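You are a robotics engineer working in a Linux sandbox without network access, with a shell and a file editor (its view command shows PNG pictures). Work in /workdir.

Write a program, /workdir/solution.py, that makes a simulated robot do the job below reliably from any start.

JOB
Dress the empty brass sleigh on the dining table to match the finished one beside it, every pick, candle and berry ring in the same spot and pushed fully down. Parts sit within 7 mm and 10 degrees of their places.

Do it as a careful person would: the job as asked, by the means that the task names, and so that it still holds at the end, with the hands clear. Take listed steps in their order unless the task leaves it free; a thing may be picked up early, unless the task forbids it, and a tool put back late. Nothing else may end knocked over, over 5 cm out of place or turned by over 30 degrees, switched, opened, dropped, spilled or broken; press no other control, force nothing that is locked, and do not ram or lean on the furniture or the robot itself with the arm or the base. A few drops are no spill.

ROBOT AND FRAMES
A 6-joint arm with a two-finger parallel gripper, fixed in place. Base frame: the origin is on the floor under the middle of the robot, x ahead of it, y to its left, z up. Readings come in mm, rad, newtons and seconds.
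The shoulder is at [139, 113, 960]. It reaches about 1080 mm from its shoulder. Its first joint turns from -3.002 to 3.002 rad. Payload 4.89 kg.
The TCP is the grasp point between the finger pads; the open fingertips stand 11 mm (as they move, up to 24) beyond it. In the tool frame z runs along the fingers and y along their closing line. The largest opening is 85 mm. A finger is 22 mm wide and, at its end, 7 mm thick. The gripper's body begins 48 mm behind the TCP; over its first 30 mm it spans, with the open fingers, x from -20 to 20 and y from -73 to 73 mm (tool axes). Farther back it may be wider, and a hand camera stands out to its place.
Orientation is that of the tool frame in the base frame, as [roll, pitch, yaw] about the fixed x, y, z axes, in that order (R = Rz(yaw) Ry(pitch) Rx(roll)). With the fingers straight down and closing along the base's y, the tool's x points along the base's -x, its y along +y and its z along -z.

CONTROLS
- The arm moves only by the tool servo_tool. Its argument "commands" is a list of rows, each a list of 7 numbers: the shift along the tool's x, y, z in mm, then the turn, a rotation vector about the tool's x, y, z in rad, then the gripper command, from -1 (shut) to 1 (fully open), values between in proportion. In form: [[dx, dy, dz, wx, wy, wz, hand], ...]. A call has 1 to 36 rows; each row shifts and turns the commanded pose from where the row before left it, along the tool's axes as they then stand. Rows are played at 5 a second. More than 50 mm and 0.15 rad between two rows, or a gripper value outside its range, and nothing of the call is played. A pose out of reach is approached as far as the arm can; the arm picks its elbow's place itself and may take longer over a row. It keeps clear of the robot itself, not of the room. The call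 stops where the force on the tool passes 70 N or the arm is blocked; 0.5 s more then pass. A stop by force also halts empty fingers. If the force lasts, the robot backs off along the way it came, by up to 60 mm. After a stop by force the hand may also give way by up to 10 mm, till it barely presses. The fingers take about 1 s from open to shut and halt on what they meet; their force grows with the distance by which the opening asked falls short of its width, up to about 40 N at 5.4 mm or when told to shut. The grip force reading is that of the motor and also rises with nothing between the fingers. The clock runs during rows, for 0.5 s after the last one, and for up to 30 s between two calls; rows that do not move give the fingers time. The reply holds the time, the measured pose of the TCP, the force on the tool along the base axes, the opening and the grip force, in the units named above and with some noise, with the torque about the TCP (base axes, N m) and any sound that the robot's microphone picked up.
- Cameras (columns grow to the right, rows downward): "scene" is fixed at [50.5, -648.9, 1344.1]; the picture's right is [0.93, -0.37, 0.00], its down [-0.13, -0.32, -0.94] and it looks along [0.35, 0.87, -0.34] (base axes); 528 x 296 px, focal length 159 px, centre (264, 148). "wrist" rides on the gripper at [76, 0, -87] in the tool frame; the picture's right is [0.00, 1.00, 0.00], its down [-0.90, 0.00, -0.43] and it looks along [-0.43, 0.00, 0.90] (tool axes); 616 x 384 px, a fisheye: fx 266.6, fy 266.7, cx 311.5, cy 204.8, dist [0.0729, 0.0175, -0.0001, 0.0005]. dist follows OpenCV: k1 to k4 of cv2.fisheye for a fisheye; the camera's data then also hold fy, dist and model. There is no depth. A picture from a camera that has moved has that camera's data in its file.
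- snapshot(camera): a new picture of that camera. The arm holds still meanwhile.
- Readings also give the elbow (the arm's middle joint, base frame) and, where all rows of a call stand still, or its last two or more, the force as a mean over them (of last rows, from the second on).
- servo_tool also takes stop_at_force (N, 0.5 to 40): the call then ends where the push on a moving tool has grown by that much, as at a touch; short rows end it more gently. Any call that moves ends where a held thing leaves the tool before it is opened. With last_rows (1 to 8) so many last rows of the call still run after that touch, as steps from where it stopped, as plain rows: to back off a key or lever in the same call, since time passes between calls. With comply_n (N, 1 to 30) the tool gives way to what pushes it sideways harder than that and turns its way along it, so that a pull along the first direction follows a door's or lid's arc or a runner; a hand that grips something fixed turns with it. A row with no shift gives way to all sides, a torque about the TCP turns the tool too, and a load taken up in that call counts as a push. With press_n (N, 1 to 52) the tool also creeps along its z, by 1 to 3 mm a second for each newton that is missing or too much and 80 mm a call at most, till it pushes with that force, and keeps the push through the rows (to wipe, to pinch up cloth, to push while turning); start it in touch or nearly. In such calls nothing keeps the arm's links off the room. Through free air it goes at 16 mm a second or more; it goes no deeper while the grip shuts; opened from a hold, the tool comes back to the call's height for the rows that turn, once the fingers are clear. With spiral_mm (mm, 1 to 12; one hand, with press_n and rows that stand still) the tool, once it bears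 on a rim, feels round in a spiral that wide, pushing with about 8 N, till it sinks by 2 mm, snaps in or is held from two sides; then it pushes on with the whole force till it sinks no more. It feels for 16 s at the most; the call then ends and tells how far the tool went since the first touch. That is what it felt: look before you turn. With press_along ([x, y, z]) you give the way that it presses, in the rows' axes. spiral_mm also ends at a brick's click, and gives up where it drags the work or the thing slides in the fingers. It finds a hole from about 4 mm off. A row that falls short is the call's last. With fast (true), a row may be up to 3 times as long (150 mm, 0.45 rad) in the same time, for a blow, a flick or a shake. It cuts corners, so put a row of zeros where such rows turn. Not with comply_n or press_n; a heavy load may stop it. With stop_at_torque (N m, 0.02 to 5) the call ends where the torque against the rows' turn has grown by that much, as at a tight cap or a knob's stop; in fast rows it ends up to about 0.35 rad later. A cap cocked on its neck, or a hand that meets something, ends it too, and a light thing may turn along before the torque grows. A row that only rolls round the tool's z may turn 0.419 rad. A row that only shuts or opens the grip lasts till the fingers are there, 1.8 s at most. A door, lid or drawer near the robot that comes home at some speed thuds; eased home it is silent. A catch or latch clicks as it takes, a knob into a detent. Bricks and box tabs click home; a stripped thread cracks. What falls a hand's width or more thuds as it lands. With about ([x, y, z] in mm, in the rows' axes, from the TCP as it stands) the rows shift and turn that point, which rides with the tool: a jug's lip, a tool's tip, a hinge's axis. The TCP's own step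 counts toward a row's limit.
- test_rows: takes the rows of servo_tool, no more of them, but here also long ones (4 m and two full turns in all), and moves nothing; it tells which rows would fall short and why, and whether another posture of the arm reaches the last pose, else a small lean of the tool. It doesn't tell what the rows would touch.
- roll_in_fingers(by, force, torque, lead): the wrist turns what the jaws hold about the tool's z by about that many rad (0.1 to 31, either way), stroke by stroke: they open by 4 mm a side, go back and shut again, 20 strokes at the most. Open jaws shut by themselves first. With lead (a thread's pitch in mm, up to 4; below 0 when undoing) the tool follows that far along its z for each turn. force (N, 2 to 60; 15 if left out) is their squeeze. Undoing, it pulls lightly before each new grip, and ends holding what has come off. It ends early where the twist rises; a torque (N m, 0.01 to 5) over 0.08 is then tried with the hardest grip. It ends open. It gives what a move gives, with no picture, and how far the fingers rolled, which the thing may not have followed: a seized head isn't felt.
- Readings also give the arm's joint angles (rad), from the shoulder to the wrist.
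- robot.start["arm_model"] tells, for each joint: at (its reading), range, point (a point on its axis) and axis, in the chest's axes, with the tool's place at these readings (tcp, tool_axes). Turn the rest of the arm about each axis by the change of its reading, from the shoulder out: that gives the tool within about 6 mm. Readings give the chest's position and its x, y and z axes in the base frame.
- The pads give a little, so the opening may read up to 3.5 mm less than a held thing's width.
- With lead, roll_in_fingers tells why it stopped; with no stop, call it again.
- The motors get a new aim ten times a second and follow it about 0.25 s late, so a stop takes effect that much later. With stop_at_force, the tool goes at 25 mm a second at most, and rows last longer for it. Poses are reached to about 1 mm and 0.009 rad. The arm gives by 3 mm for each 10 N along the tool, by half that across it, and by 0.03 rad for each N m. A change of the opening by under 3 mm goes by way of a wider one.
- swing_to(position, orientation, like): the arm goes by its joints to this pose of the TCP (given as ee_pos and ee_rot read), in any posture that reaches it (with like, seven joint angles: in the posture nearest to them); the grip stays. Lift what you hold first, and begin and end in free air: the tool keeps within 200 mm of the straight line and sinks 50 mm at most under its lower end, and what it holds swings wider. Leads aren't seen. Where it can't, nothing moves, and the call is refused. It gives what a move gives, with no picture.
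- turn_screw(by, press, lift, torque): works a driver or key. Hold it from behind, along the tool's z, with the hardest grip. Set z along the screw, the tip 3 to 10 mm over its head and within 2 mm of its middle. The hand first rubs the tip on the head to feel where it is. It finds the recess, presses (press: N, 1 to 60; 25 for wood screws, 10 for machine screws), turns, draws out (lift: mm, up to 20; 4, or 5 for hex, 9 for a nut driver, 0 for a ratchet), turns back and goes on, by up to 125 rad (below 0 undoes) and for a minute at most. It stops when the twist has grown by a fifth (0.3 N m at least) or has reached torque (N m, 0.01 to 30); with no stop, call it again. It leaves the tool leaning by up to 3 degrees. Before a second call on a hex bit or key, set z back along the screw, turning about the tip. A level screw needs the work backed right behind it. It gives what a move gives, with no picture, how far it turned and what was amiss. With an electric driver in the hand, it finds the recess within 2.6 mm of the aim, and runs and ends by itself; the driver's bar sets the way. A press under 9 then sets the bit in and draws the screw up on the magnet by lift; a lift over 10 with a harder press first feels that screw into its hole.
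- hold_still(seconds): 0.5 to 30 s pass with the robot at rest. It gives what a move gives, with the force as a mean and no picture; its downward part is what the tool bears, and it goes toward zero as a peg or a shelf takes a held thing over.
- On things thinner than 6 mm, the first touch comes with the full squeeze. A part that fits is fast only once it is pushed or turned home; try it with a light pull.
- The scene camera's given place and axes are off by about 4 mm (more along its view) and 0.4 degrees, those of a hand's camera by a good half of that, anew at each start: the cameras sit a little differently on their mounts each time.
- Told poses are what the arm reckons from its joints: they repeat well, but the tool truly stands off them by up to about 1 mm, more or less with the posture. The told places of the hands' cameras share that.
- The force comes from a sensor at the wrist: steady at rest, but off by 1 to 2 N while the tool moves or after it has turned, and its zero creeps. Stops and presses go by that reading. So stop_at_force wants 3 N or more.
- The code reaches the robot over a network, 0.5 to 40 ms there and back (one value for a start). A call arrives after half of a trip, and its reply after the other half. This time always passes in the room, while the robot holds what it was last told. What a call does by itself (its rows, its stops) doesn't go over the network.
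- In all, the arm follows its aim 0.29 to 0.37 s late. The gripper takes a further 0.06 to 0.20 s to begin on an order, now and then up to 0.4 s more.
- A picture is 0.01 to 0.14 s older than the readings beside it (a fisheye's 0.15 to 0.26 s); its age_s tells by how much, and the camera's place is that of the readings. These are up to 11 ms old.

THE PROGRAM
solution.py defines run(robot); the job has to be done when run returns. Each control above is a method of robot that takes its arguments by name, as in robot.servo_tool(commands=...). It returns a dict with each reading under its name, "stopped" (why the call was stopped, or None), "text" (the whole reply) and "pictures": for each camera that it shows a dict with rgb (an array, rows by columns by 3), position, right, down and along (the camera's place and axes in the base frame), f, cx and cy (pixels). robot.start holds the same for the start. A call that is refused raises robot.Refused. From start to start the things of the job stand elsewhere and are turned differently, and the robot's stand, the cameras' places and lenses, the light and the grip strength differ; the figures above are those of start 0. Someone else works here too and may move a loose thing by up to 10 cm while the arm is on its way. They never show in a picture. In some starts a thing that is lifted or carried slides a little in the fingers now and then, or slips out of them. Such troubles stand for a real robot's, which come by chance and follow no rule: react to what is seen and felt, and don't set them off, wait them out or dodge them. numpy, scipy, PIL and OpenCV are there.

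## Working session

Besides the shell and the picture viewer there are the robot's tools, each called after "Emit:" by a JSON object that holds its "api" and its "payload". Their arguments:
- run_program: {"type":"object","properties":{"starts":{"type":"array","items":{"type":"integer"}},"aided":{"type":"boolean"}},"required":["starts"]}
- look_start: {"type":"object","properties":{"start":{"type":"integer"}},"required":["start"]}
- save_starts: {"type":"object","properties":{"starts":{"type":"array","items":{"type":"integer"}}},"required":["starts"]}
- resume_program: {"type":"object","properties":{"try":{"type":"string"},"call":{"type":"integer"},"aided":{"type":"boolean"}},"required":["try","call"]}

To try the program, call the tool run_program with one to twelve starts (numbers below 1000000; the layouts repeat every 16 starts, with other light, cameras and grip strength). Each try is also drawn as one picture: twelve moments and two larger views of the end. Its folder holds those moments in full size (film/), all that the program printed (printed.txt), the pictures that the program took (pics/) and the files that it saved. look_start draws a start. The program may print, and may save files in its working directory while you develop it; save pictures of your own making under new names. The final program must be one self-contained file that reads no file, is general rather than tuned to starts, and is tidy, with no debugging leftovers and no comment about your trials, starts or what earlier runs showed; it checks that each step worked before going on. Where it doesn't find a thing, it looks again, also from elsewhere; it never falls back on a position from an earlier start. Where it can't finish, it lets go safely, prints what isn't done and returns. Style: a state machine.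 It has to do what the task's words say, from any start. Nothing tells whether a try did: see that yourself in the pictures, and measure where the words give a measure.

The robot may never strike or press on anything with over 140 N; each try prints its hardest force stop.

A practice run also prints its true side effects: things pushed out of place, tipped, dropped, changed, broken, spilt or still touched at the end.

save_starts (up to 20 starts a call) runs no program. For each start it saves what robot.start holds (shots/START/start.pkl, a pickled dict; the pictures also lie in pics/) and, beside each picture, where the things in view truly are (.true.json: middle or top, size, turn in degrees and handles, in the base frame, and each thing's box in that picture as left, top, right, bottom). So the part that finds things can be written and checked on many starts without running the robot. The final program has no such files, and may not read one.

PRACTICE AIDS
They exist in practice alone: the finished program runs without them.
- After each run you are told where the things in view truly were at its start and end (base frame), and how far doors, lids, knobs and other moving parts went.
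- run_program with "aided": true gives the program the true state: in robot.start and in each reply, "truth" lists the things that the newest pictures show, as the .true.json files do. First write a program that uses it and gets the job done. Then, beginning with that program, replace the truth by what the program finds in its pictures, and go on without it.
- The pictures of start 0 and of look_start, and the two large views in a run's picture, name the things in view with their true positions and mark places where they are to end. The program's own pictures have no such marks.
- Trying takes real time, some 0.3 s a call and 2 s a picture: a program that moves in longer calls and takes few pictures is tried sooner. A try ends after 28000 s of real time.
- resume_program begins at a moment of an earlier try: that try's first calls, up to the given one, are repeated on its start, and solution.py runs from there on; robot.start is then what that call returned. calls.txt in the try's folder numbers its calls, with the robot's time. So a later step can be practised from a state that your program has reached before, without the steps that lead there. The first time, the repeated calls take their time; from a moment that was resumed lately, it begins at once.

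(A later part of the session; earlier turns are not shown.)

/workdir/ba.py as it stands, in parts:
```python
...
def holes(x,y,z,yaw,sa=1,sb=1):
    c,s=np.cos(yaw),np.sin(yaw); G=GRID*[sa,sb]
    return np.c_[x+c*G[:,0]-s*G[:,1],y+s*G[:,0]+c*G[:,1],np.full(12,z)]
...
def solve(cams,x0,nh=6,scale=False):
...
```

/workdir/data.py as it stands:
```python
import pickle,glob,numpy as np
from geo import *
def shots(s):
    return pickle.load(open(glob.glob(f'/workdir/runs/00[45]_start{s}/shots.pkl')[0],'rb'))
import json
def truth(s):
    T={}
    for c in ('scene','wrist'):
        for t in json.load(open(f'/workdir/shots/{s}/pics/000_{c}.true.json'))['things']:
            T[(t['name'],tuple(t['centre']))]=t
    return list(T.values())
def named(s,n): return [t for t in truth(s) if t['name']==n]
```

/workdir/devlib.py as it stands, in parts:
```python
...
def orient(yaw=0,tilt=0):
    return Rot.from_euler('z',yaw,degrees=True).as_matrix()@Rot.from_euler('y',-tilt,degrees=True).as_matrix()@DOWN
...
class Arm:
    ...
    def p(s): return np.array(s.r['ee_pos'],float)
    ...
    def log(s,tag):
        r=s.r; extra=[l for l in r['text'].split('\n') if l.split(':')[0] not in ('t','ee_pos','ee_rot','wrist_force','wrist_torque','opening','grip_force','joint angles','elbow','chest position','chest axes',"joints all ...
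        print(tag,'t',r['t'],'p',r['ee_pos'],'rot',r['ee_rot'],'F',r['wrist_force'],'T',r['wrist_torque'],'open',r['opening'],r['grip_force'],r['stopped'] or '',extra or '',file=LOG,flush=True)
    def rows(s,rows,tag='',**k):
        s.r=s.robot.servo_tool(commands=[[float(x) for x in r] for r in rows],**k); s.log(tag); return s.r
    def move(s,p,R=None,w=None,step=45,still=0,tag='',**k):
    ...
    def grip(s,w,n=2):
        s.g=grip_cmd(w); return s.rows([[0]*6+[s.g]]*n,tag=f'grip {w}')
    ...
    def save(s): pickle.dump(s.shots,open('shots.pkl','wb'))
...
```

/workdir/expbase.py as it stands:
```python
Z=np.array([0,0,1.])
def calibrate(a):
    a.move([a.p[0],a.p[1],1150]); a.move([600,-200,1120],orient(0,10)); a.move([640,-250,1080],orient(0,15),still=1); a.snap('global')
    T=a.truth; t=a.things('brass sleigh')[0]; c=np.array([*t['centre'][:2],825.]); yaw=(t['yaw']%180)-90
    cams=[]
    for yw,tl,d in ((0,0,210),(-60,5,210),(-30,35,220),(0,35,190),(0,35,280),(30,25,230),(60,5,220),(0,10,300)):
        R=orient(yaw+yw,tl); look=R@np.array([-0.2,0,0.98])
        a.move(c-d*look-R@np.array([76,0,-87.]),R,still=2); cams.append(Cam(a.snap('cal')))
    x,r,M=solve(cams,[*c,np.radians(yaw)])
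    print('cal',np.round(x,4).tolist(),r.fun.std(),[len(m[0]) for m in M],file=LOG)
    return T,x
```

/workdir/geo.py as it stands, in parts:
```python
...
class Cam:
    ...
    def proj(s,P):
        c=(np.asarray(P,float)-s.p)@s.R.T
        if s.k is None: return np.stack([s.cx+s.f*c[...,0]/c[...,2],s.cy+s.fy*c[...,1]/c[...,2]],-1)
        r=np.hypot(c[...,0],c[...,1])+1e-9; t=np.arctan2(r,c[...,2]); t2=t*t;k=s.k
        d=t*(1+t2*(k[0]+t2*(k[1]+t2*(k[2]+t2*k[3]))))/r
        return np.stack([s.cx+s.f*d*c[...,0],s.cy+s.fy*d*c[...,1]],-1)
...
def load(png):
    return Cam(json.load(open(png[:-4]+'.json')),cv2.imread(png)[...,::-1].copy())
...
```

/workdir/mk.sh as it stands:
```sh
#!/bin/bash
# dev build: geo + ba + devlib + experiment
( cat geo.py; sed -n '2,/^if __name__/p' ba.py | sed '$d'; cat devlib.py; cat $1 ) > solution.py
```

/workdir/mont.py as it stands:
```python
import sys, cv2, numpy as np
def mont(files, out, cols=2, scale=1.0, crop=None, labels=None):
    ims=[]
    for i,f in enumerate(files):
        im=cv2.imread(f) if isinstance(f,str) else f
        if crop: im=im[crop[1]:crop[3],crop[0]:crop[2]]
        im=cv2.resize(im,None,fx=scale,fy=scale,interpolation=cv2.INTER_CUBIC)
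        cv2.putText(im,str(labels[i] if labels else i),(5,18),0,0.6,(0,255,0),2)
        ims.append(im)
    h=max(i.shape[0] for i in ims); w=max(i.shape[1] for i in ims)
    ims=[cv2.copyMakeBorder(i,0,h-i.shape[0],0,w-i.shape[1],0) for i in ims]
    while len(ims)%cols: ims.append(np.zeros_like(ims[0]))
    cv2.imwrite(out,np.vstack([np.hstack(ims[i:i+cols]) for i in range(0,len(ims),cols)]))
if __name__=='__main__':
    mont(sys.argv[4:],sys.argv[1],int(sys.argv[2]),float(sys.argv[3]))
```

View /workdir/v/a.png

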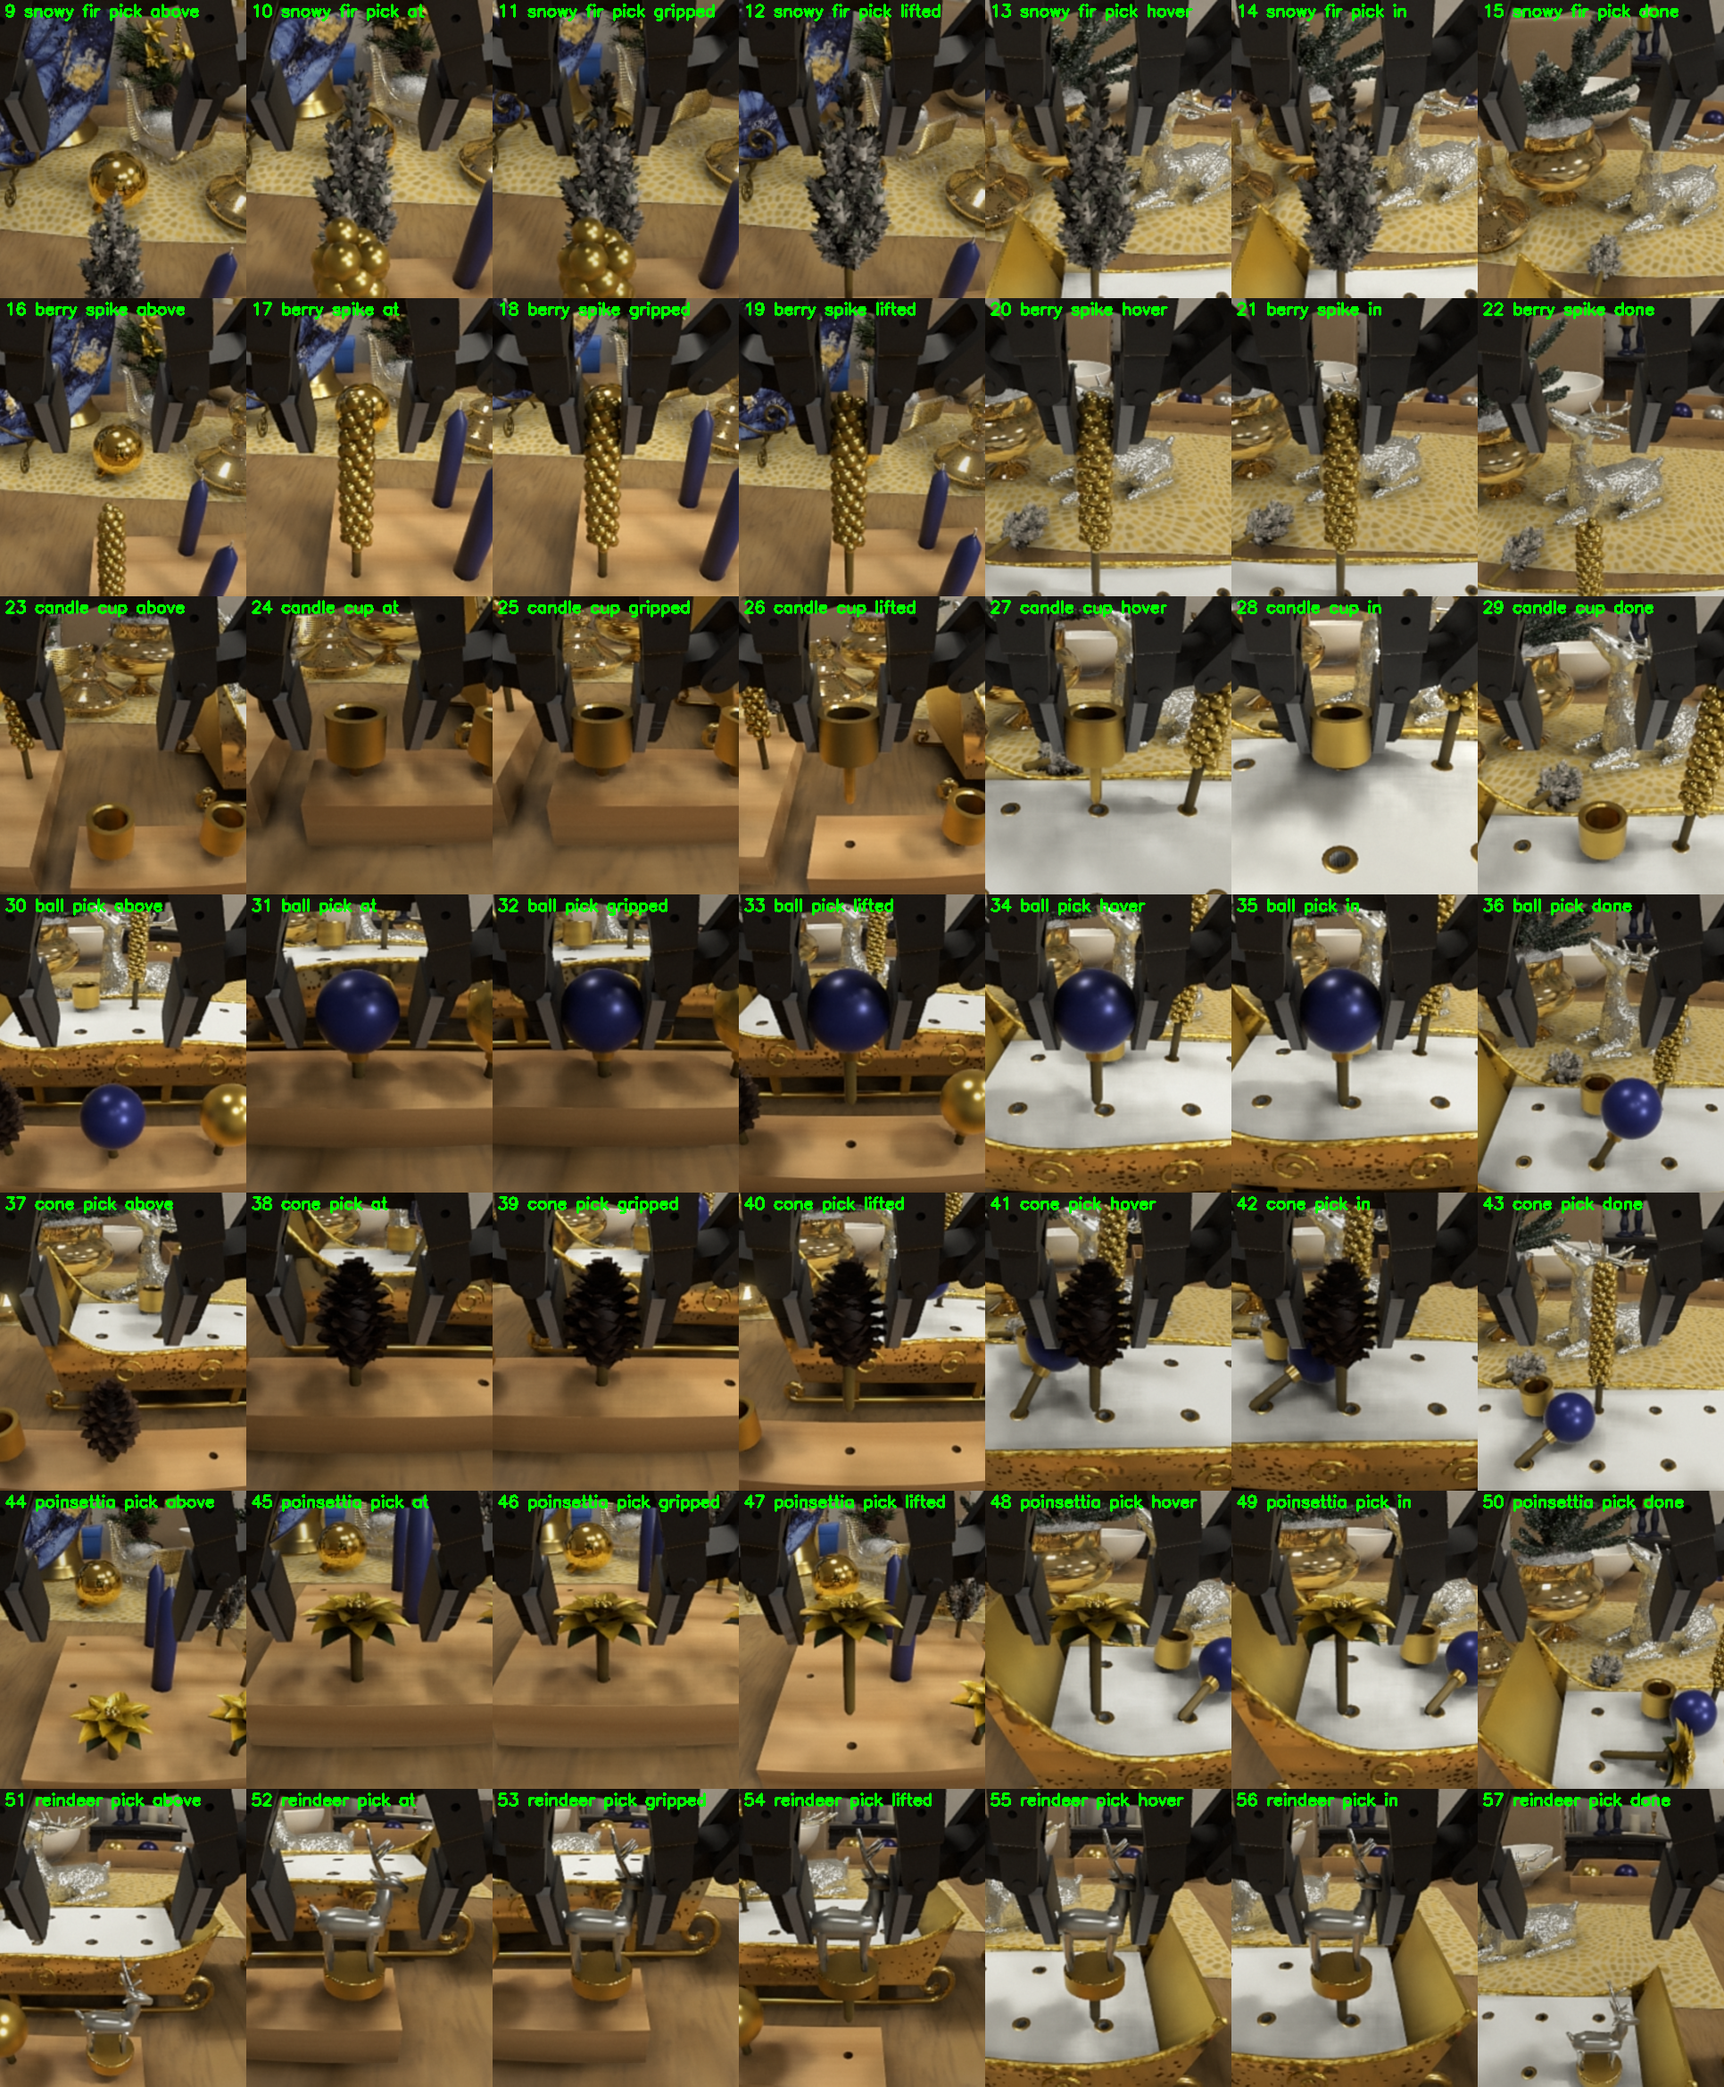

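```bash
cd /workdir; cat > exp2.py <<'E'
def run(robot):
    a=Arm(robot); T,x=calibrate(a); H=holes(*x[:4]); yaw=np.degrees(x[3])
    name,i,h,gh,w,tl=('candle cup',0,10,54,45,30)
    t=[t for t in T if t['name']==name][i]; tip=np.array([*t['centre'][:2],t['foot_top_z'][0]])
    R=orient(t['yaw']+90,tl); g=tip+gh*Z
    a.move([a.p[0],a.p[1],1000]); a.move([g[0],g[1],1000],R,w=w); a.move(g+60*Z,R,still=2)
    a.move(g,R,step=20,still=2,stop_at_force=8); a.grip(0,4); a.move(g+100*Z,R)
    R=orient(yaw,tl); p=H[h]+gh*Z
    a.move(p+50*Z,R); a.move(p+10*Z,R,still=2)
    for k in range(4): a.rows([[0]*6+[-1]]*2,tag='zero')
    for k in range(6): a.move(p+10*Z,R,still=1,tag='same')
    for k in range(6): a.rows([[0,.3,0,0,0,0,-1]]+[[0]*6+[-1]]*2,tag='y+.3')
    for k in range(6): a.rows([[0,-1,0,0,0,0,-1]]+[[0]*6+[-1]]*2,tag='y-1')
    for k in range(6): a.rows([[*(a.R.T@Z*(3 if k%2 else -3)),0,0,0,-1]]+[[0]*6+[-1]]*2,tag='z3')
    for k in range(4): a.rows([[*(a.R.T@Z*(1 if k%2 else -1)),0,0,0,-1]]*5+[[0]*6+[-1]]*2,tag='z5slow',stop_at_force=5)
    for k in range(2): a.r=robot.hold_still(seconds=1); a.log('hold')
    a.save()
E
cat expbase.py exp2.py > e.py; ./mk.sh e.py
```

```text
(no output)
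```

Emit:
{"api": "run_program", "payload": {"starts": [9], "aided": true}}

```text
start 9: the program ran to its end; ended at 81 s after 62 calls; force stops 0; side effects: sl cup is still touched; picture: runs/007_start9/film.png
truly, at the start (base frame, mm): brass sleigh middle [799.0, -346.0, 822.0], turned -86.0 degrees; poinsettia pick middle [653.0, 75.0, 797.0], turned -85.0 degrees; poinsettia pick middle [660.0, -5.0, 797.0], turned -85.0 degrees; berry spike middle [726.0, 115.0, 835.0], turned -85.0 degrees; berry spike middle [739.0, -34.0, 835.0], turned -85.0 degrees; snowy fir pick middle [801.0, 122.0, 842.0], turned -85.0 degrees; short taper middle [732.0, 41.0, 819.0], turned -85.0 degrees; short taper middle [806.0, 48.0, 819.0], turned -85.0 degrees; snowy fir pick middle [814.0, -27.0, 842.0], turned -85.0 degrees; candle cup middle [662.0, -109.0, 790.0], turned -87.0 degrees; candle cup middle [666.0, -176.0, 790.0], turned -87.0 degrees; cone pick middle [669.0, -243.0, 804.0], turned -87.0 degrees; ball pick middle [672.0, -309.0, 800.0], turned -87.0 degrees; ball pick middle [676.0, -376.0, 800.0], turned -87.0 degrees; reindeer pick middle [679.0, -445.0, 813.0], turned -87.0 degrees; berry ring middle [682.0, -577.0, 765.0], turned -83.0 degrees
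truly, at the end (base frame, mm): brass sleigh middle [803.0, -347.0, 822.0], turned -88.0 degrees; poinsettia pick middle [653.0, 75.0, 797.0], turned -85.0 degrees; poinsettia pick middle [660.0, -5.0, 797.0], turned -85.0 degrees; short taper middle [806.0, 48.0, 819.0], turned -85.0 degrees; snowy fir pick middle [814.0, -27.0, 842.0], turned -85.0 degrees; candle cup middle [822.0, -274.0, 858.0], turned -86.0 degrees; candle cup middle [666.0, -176.0, 790.0], turned -87.0 degrees; cone pick middle [669.0, -243.0, 804.0], turned -87.0 degrees; ball pick middle [672.0, -309.0, 800.0], turned -87.0 degrees; ball pick middle [676.0, -376.0, 800.0], turned -87.0 degrees; reindeer pick middle [679.0, -445.0, 813.0], turned -87.0 degrees; berry ring middle [682.0, -577.0, 765.0], turned -83.0 degrees; berry ring middle [686.0, -670.0, 765.0], turned -77.0 degrees; pick rail middle [671.0, -276.0, 772.0], turned -87.0 degrees; deer figurine middle [1064.0, -324.0, 845.0], turned 118.0 degrees; small snowy fir tree middle [1085.0, -176.0, 950.0], turned -115.0 degrees
```

```bash
cd /workdir; tail -36 runs/007_start9/log.txt | sed -E 's/ T \[.*//' | cut -c1-200
```

```text
 ->[821.5, -268.8, 927.1] t 35.8 p [822.7, -268.6, 927.1] rot [3.138, 0.525, -3.07] F [0.0, -0.2, -0.4]
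 ->[821.5, -268.8, 887.1] t 37.0 p [821.4, -268.5, 887.4] rot [3.14, 0.525, -3.067] F [0.2, -0.2, -0.5]
zero t 38.0 p [821.3, -268.5, 887.4] rot [3.14, 0.525, -3.067] F [0.0, 0.0, -0.6]
zero t 39.1 p [821.3, -268.6, 887.4] rot [3.14, 0.525, -3.067] F [-0.4, -0.5, -0.5]
zero t 40.1 p [821.3, -268.5, 887.4] rot [3.14, 0.525, -3.067] F [-0.4, -0.4, -0.2]
zero t 41.2 p [821.3, -268.6, 887.4] rot [3.14, 0.525, -3.067] F [-0.3, -0.4, -0.8]
same ->[821.5, -268.8, 887.1] t 42.2 p [821.3, -268.5, 887.5] rot [3.14, 0.525, -3.067] F [-0.1, -0.1, -0.5]
same ->[821.5, -268.8, 887.1] t 43.2 p [822.1, -269.3, 886.4] rot [-3.137, 0.518, -3.063] F [0.0, -0.3, -0.5]
same ->[821.5, -268.8, 887.1] t 44.3 p [821.5, -268.6, 887.3] rot [3.14, 0.525, -3.066] F [-0.2, -0.7, -0.6]
same ->[821.5, -268.8, 887.1] t 45.3 p [821.5, -268.5, 887.2] rot [3.14, 0.525, -3.066] F [0.0, -0.3, -0.5]
same ->[821.5, -268.8, 887.1] t 46.4 p [821.5, -268.5, 887.2] rot [3.14, 0.525, -3.075] F [0.1, -0.3, -1.1]
same ->[821.5, -268.8, 887.1] t 47.4 p [820.9, -269.4, 886.2] rot [-3.136, 0.518, -3.063] F [0.1, -0.3, -0.7]
y+.3 t 48.7 p [820.9, -269.3, 886.3] rot [-3.136, 0.518, -3.063] F [0.2, 0.2, -0.8]
y+.3 t 49.9 p [821.5, -268.5, 886.1] rot [-3.136, 0.518, -3.063] F [-0.1, -0.4, -1.1]
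y+.3 t 51.1 p [821.5, -268.6, 886.1] rot [-3.136, 0.518, -3.063] F [-0.1, -0.7, -1.3]
y+.3 t 52.4 p [820.8, -268.1, 886.8] rot [-3.136, 0.518, -3.063] F [0.5, -0.4, -0.9]
y+.3 t 53.6 p [820.8, -268.1, 886.8] rot [-3.136, 0.518, -3.063] F [0.4, -0.4, -0.9]
y+.3 t 54.9 p [820.8, -268.1, 886.8] rot [-3.136, 0.518, -3.063] F [0.5, -0.6, -1.0]
y-1 t 56.1 p [820.8, -268.1, 886.8] rot [-3.136, 0.518, -3.063] F [0.6, -0.4, -1.1]
y-1 t 57.4 p [821.0, -269.5, 886.8] rot [-3.136, 0.518, -3.063] F [0.2, -0.3, -1.1]
y-1 t 58.6 p [820.9, -270.9, 886.8] rot [-3.136, 0.518, -3.063] F [-0.1, 0.2, -1.3]
y-1 t 59.8 p [821.7, -271.6, 886.6] rot [-3.136, 0.518, -3.063] F [0.1, 0.4, -1.3]
y-1 t 61.1 p [821.1, -272.6, 886.9] rot [-3.136, 0.518, -3.063] F [0.0, 0.6, -0.9]
y-1 t 62.3 p [821.1, -273.8, 886.7] rot [-3.136, 0.518, -3.063] F [-0.1, 0.3, -0.6]
z3 t 63.6 p [821.2, -273.7, 883.1] rot [-3.136, 0.518, -3.063] F [0.3, 0.0, -0.5]
z3 t 64.8 p [821.3, -273.7, 886.4] rot [-3.136, 0.518, -3.063] F [-0.1, -0.6, -0.6]
z3 t 66.1 p [821.1, -273.5, 883.6] rot [-3.136, 0.518, -3.063] F [0.0, 0.1, -0.1]
z3 t 67.3 p [821.3, -273.5, 886.3] rot [-3.136, 0.518, -3.063] F [-0.7, -0.6, -1.0]
z3 t 68.5 p [821.3, -273.7, 883.6] rot [-3.136, 0.518, -3.063] F [0.0, -0.4, -0.8]
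z3 t 69.8 p [821.2, -273.6, 886.4] rot [-3.136, 0.518, -3.063] F [-0.8, 0.3, -1.0]
z5slow t 71.8 p [821.6, -273.8, 881.9] rot [-3.136, 0.518, -3.063] F [0.9, 0.3, 0.1]
z5slow t 73.9 p [821.4, -273.9, 886.8] rot [-3.136, 0.518, -3.063] F [0.0, -0.2, -0.9]
z5slow t 75.9 p [821.6, -273.9, 881.4] rot [-3.136, 0.518, -3.063] F [-0.1, -0.2, 0.4]
z5slow t 78.0 p [821.6, -273.8, 886.6] rot [-3.136, 0.518, -3.063] F [0.0, 0.0, -1.4]
hold t 79.5 p [821.6, -273.7, 886.6] rot [-3.136, 0.518, -3.063] F [0.2, 0.1, -1.2]
hold t 81.0 p [821.6, -273.8, 886.6] rot [-3.136, 0.518, -3.063] F [0.0, 0.3, -1.0]
```

```bash
cd /workdir; python3 - <<'E'
import pickle
from mont import *; from geo import *
S=pickle.load(open('runs/006_start9/shots.pkl','rb'))
ims=[];lab=[]
for i,gh in ((13,139),(14,139),(20,135),(21,135),(26,52),(27,52),(33,54),(34,54),(35,54),(47,64),(48,64),(49,64),(54,71),(55,71),(56,71)):
    c=Cam(S[i]); uv=c.proj(np.array(S[i]['ee_pos'])-[0,0,gh]).astype(int)
    ims.append(c.rgb[uv[1]-20:uv[1]+30,uv[0]-25:uv[0]+25][::-1,::-1,::-1].copy()); lab.append(f"{i} {uv}")
mont(ims,'v/a.png',5,7,labels=lab)
E
```

```text
(no output)
```

View /workdir/v/a.png

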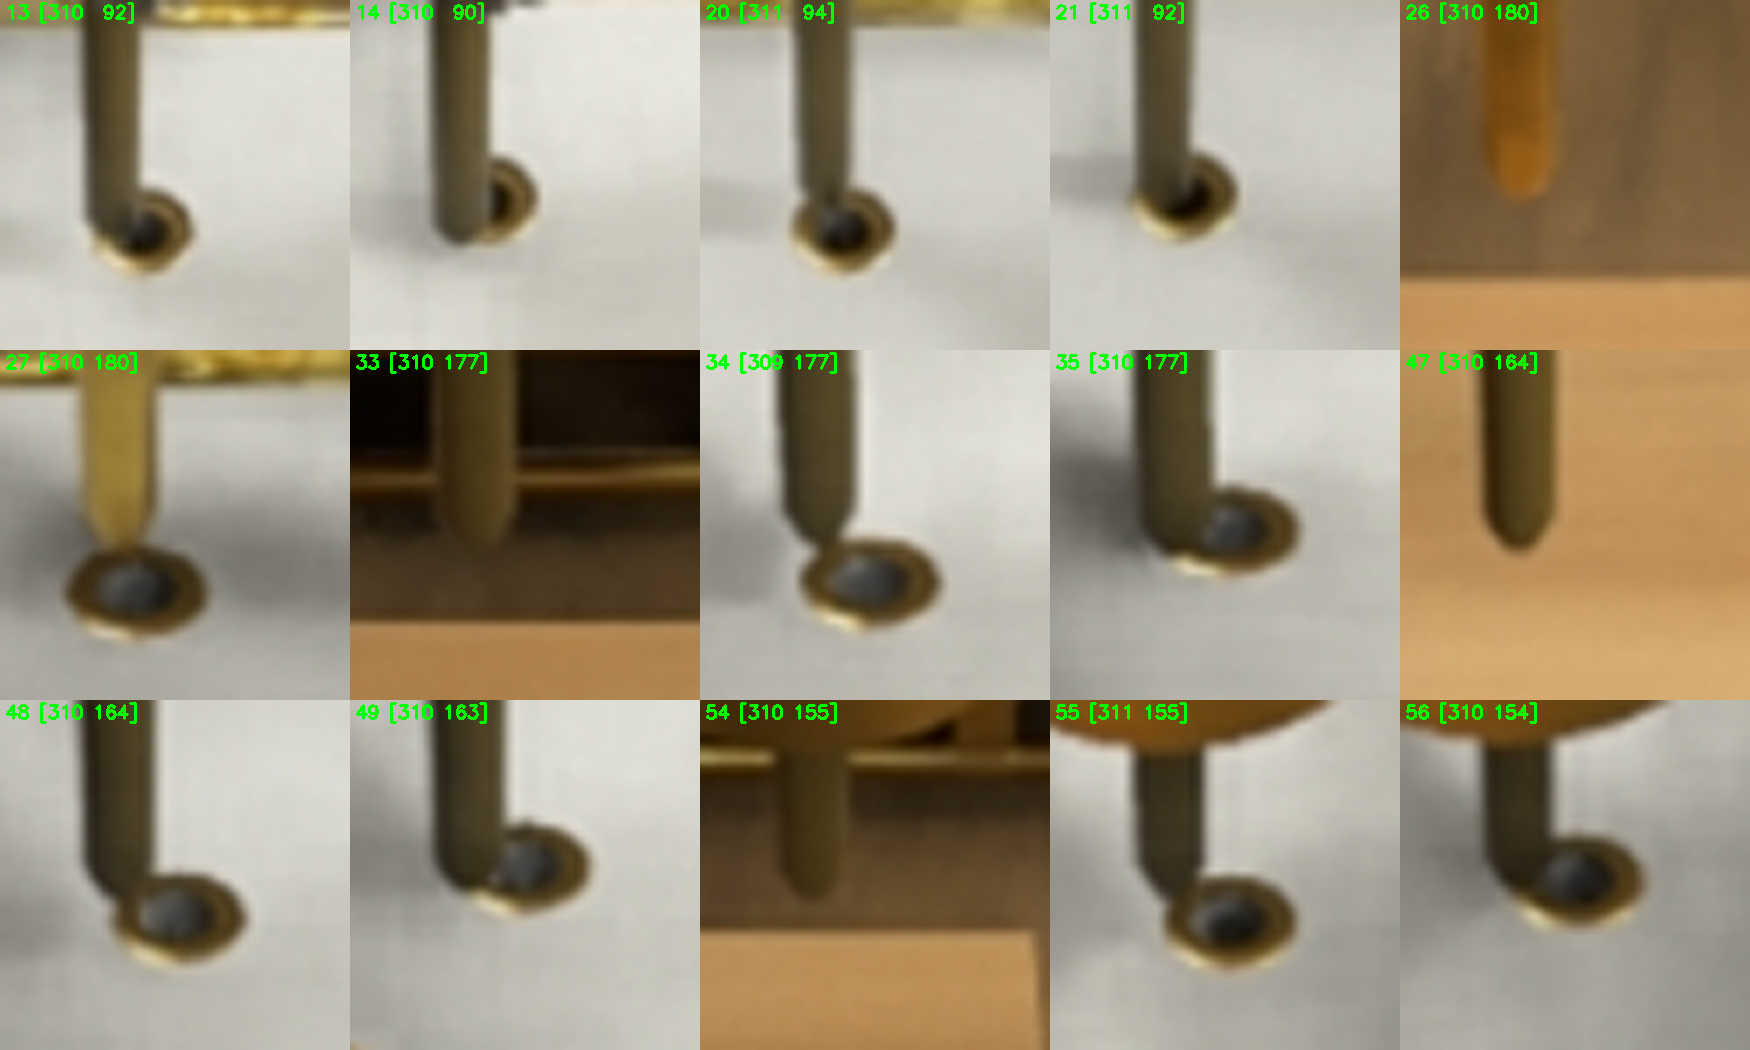

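```bash
cd /workdir; cat > t2.py <<'E'
from ba import *; from mont import *
np.set_printoptions(precision=2,suppress=True,linewidth=200)
ims=[]
for s in range(16):
    S=shots(s); A=np.array([d['rgb'] for d in S]).astype(np.float32)
    med=np.median(A,0)
    g=np.median(A[...,0]-A[...,2]*0,0)
    def cross(prof):
        lo,hi=np.median(prof[:3]),np.median(prof[-3:]); t=np.clip((prof-lo)/(hi-lo),0,1); return (1-t).sum()-.5
    # inner edges at rows 268..276, top edges
    L=np.mean([205+cross(g[v,205:240]) for v in range(272,280)]); R=np.mean([415-cross(g[v,415:380:-1]) for v in range(272,280)])
    t=named(s,'brass sleigh')[0]; yaw=np.radians((t['yaw']%180)-90)
    cams=[Cam(d) for d in S]; cams=[cams[i] for i in (0,1,2,6,7,8,9,10)]
    x,r,M=solve(cams,[*t['centre'][:2],825,yaw])
    print(s,np.array([(L+R)/2-311.5,R-L]),x[4:7],np.degrees(x[7:10]),x[:3]-[*t['centre'][:2],0])
    if s in (0,3,6,7,9,13): ims.append(med[230:340,150:470,::-1].astype(np.uint8).copy())
mont(ims,'v/a.png',2,3)
E
python3 t2.py
```

```text
0 [ -1.73 176.85] [ 2.35  2.28 -3.65] [ 0.09  0.08 -0.13] [ -2.42   2.81 828.42]
1 [  3.24 170.81] [-1.33 -0.07 -8.28] [ 0.21 -0.06  0.05] [ -1.23   4.68 822.69]
2 [  1.94 173.11] [-1.27 -0.28 -6.13] [ 0.22 -0.18 -0.16] [ -2.96   3.01 825.58]
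3 [ -4.91 173.37] [ 4.08  2.97 -5.68] [ 0.03 -0.11 -0.08] [  0.42   4.66 825.3 ]
4 [  2.91 173.71] [-2.32  1.34 -3.47] [ 0.13  0.1  -0.16] [  0.26   1.08 824.06]
5 [ -0.37 178.81] [0.94 2.9  0.39] [ 0.1  -0.04 -0.03] [ -0.21   2.97 825.54]
6 [  0.15 173.66] [-0.48 -2.63 -2.42] [ 0.23 -0.34 -0.17] [  0.06   4.11 824.19]
7 [  0.61 176.82] [ 0.44 -0.58  0.7 ] [ 0.11  0.3  -0.08] [  0.06   2.68 822.75]
8 [ -1.76 175.98] [ 1.84 -0.18 -1.72] [-0.23 -0.01 -0.29] [ -1.13   2.99 823.52]
9 [  4.2  172.98] [-3.16 -0.51 -2.28] [ 0.14  0.11 -0.  ] [ -1.02   2.47 823.33]
10 [  0.69 173.07] [-0.66 -1.74 -0.58] [ 0.12 -0.33 -0.16] [ -0.01   3.72 822.98]
11 [ -2.67 172.45] [ 3.21  0.66 -6.96] [-0.02 -0.08  0.1 ] [  0.41   3.32 825.78]
12 [ -1.57 179.88] [ 0.87 -2.73  5.33] [ 0.09  0.12 -0.2 ] [ -0.65   3.31 821.74]
13 [ -3.39 172.6 ] [ 2.75 -1.03 -1.53] [ 0.13  0.08 -0.23] [  0.24  -1.17 821.11]
14 [  0.65 174.74] [ 0.34  1.3  -3.12] [0.33 0.11 0.07] [ -0.44   4.06 822.31]
15 [  0.16 175.36] [3.85 2.49 0.04] [0.03 0.11 0.28] [ -0.19   5.68 824.58]
```

View /workdir/v/a.png

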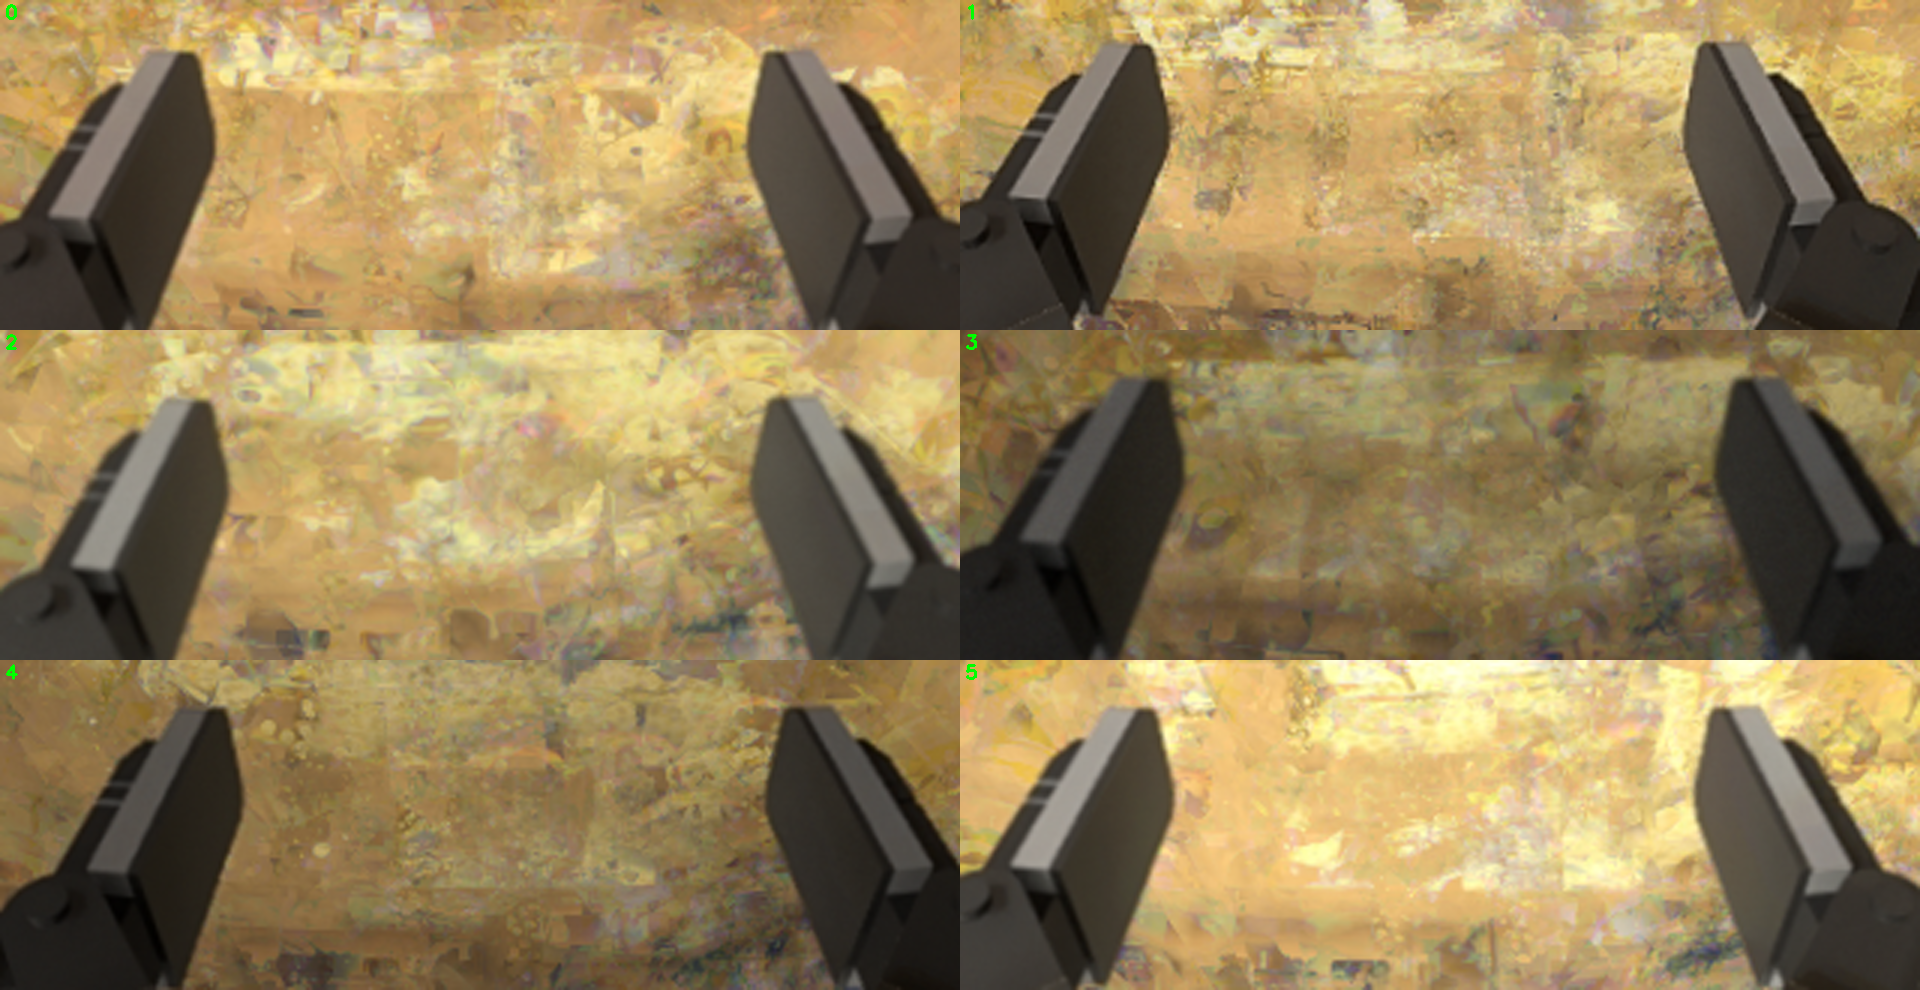

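```bash
cd /workdir; cat > t3.py <<'E'
from data import *; from mont import *
import pickle
# overlay a coarse grid on the plane z=1000 in start pictures that see the chair top
ims=[]
for s in (2,5,7,9,11,3):
    d=pickle.load(open(f'shots/{s}/start.pkl','rb'))['pictures']; 
    ims.append(np.hstack([d['wrist']['rgb'][:296,200:,::-1],d['scene']['rgb'][:,:400,::-1]]).copy())
mont(ims,'v/a.png',2,1.2,labels=(2,5,7,9,11,3))
E
python3 t3.py
```

```text
(no output)
```

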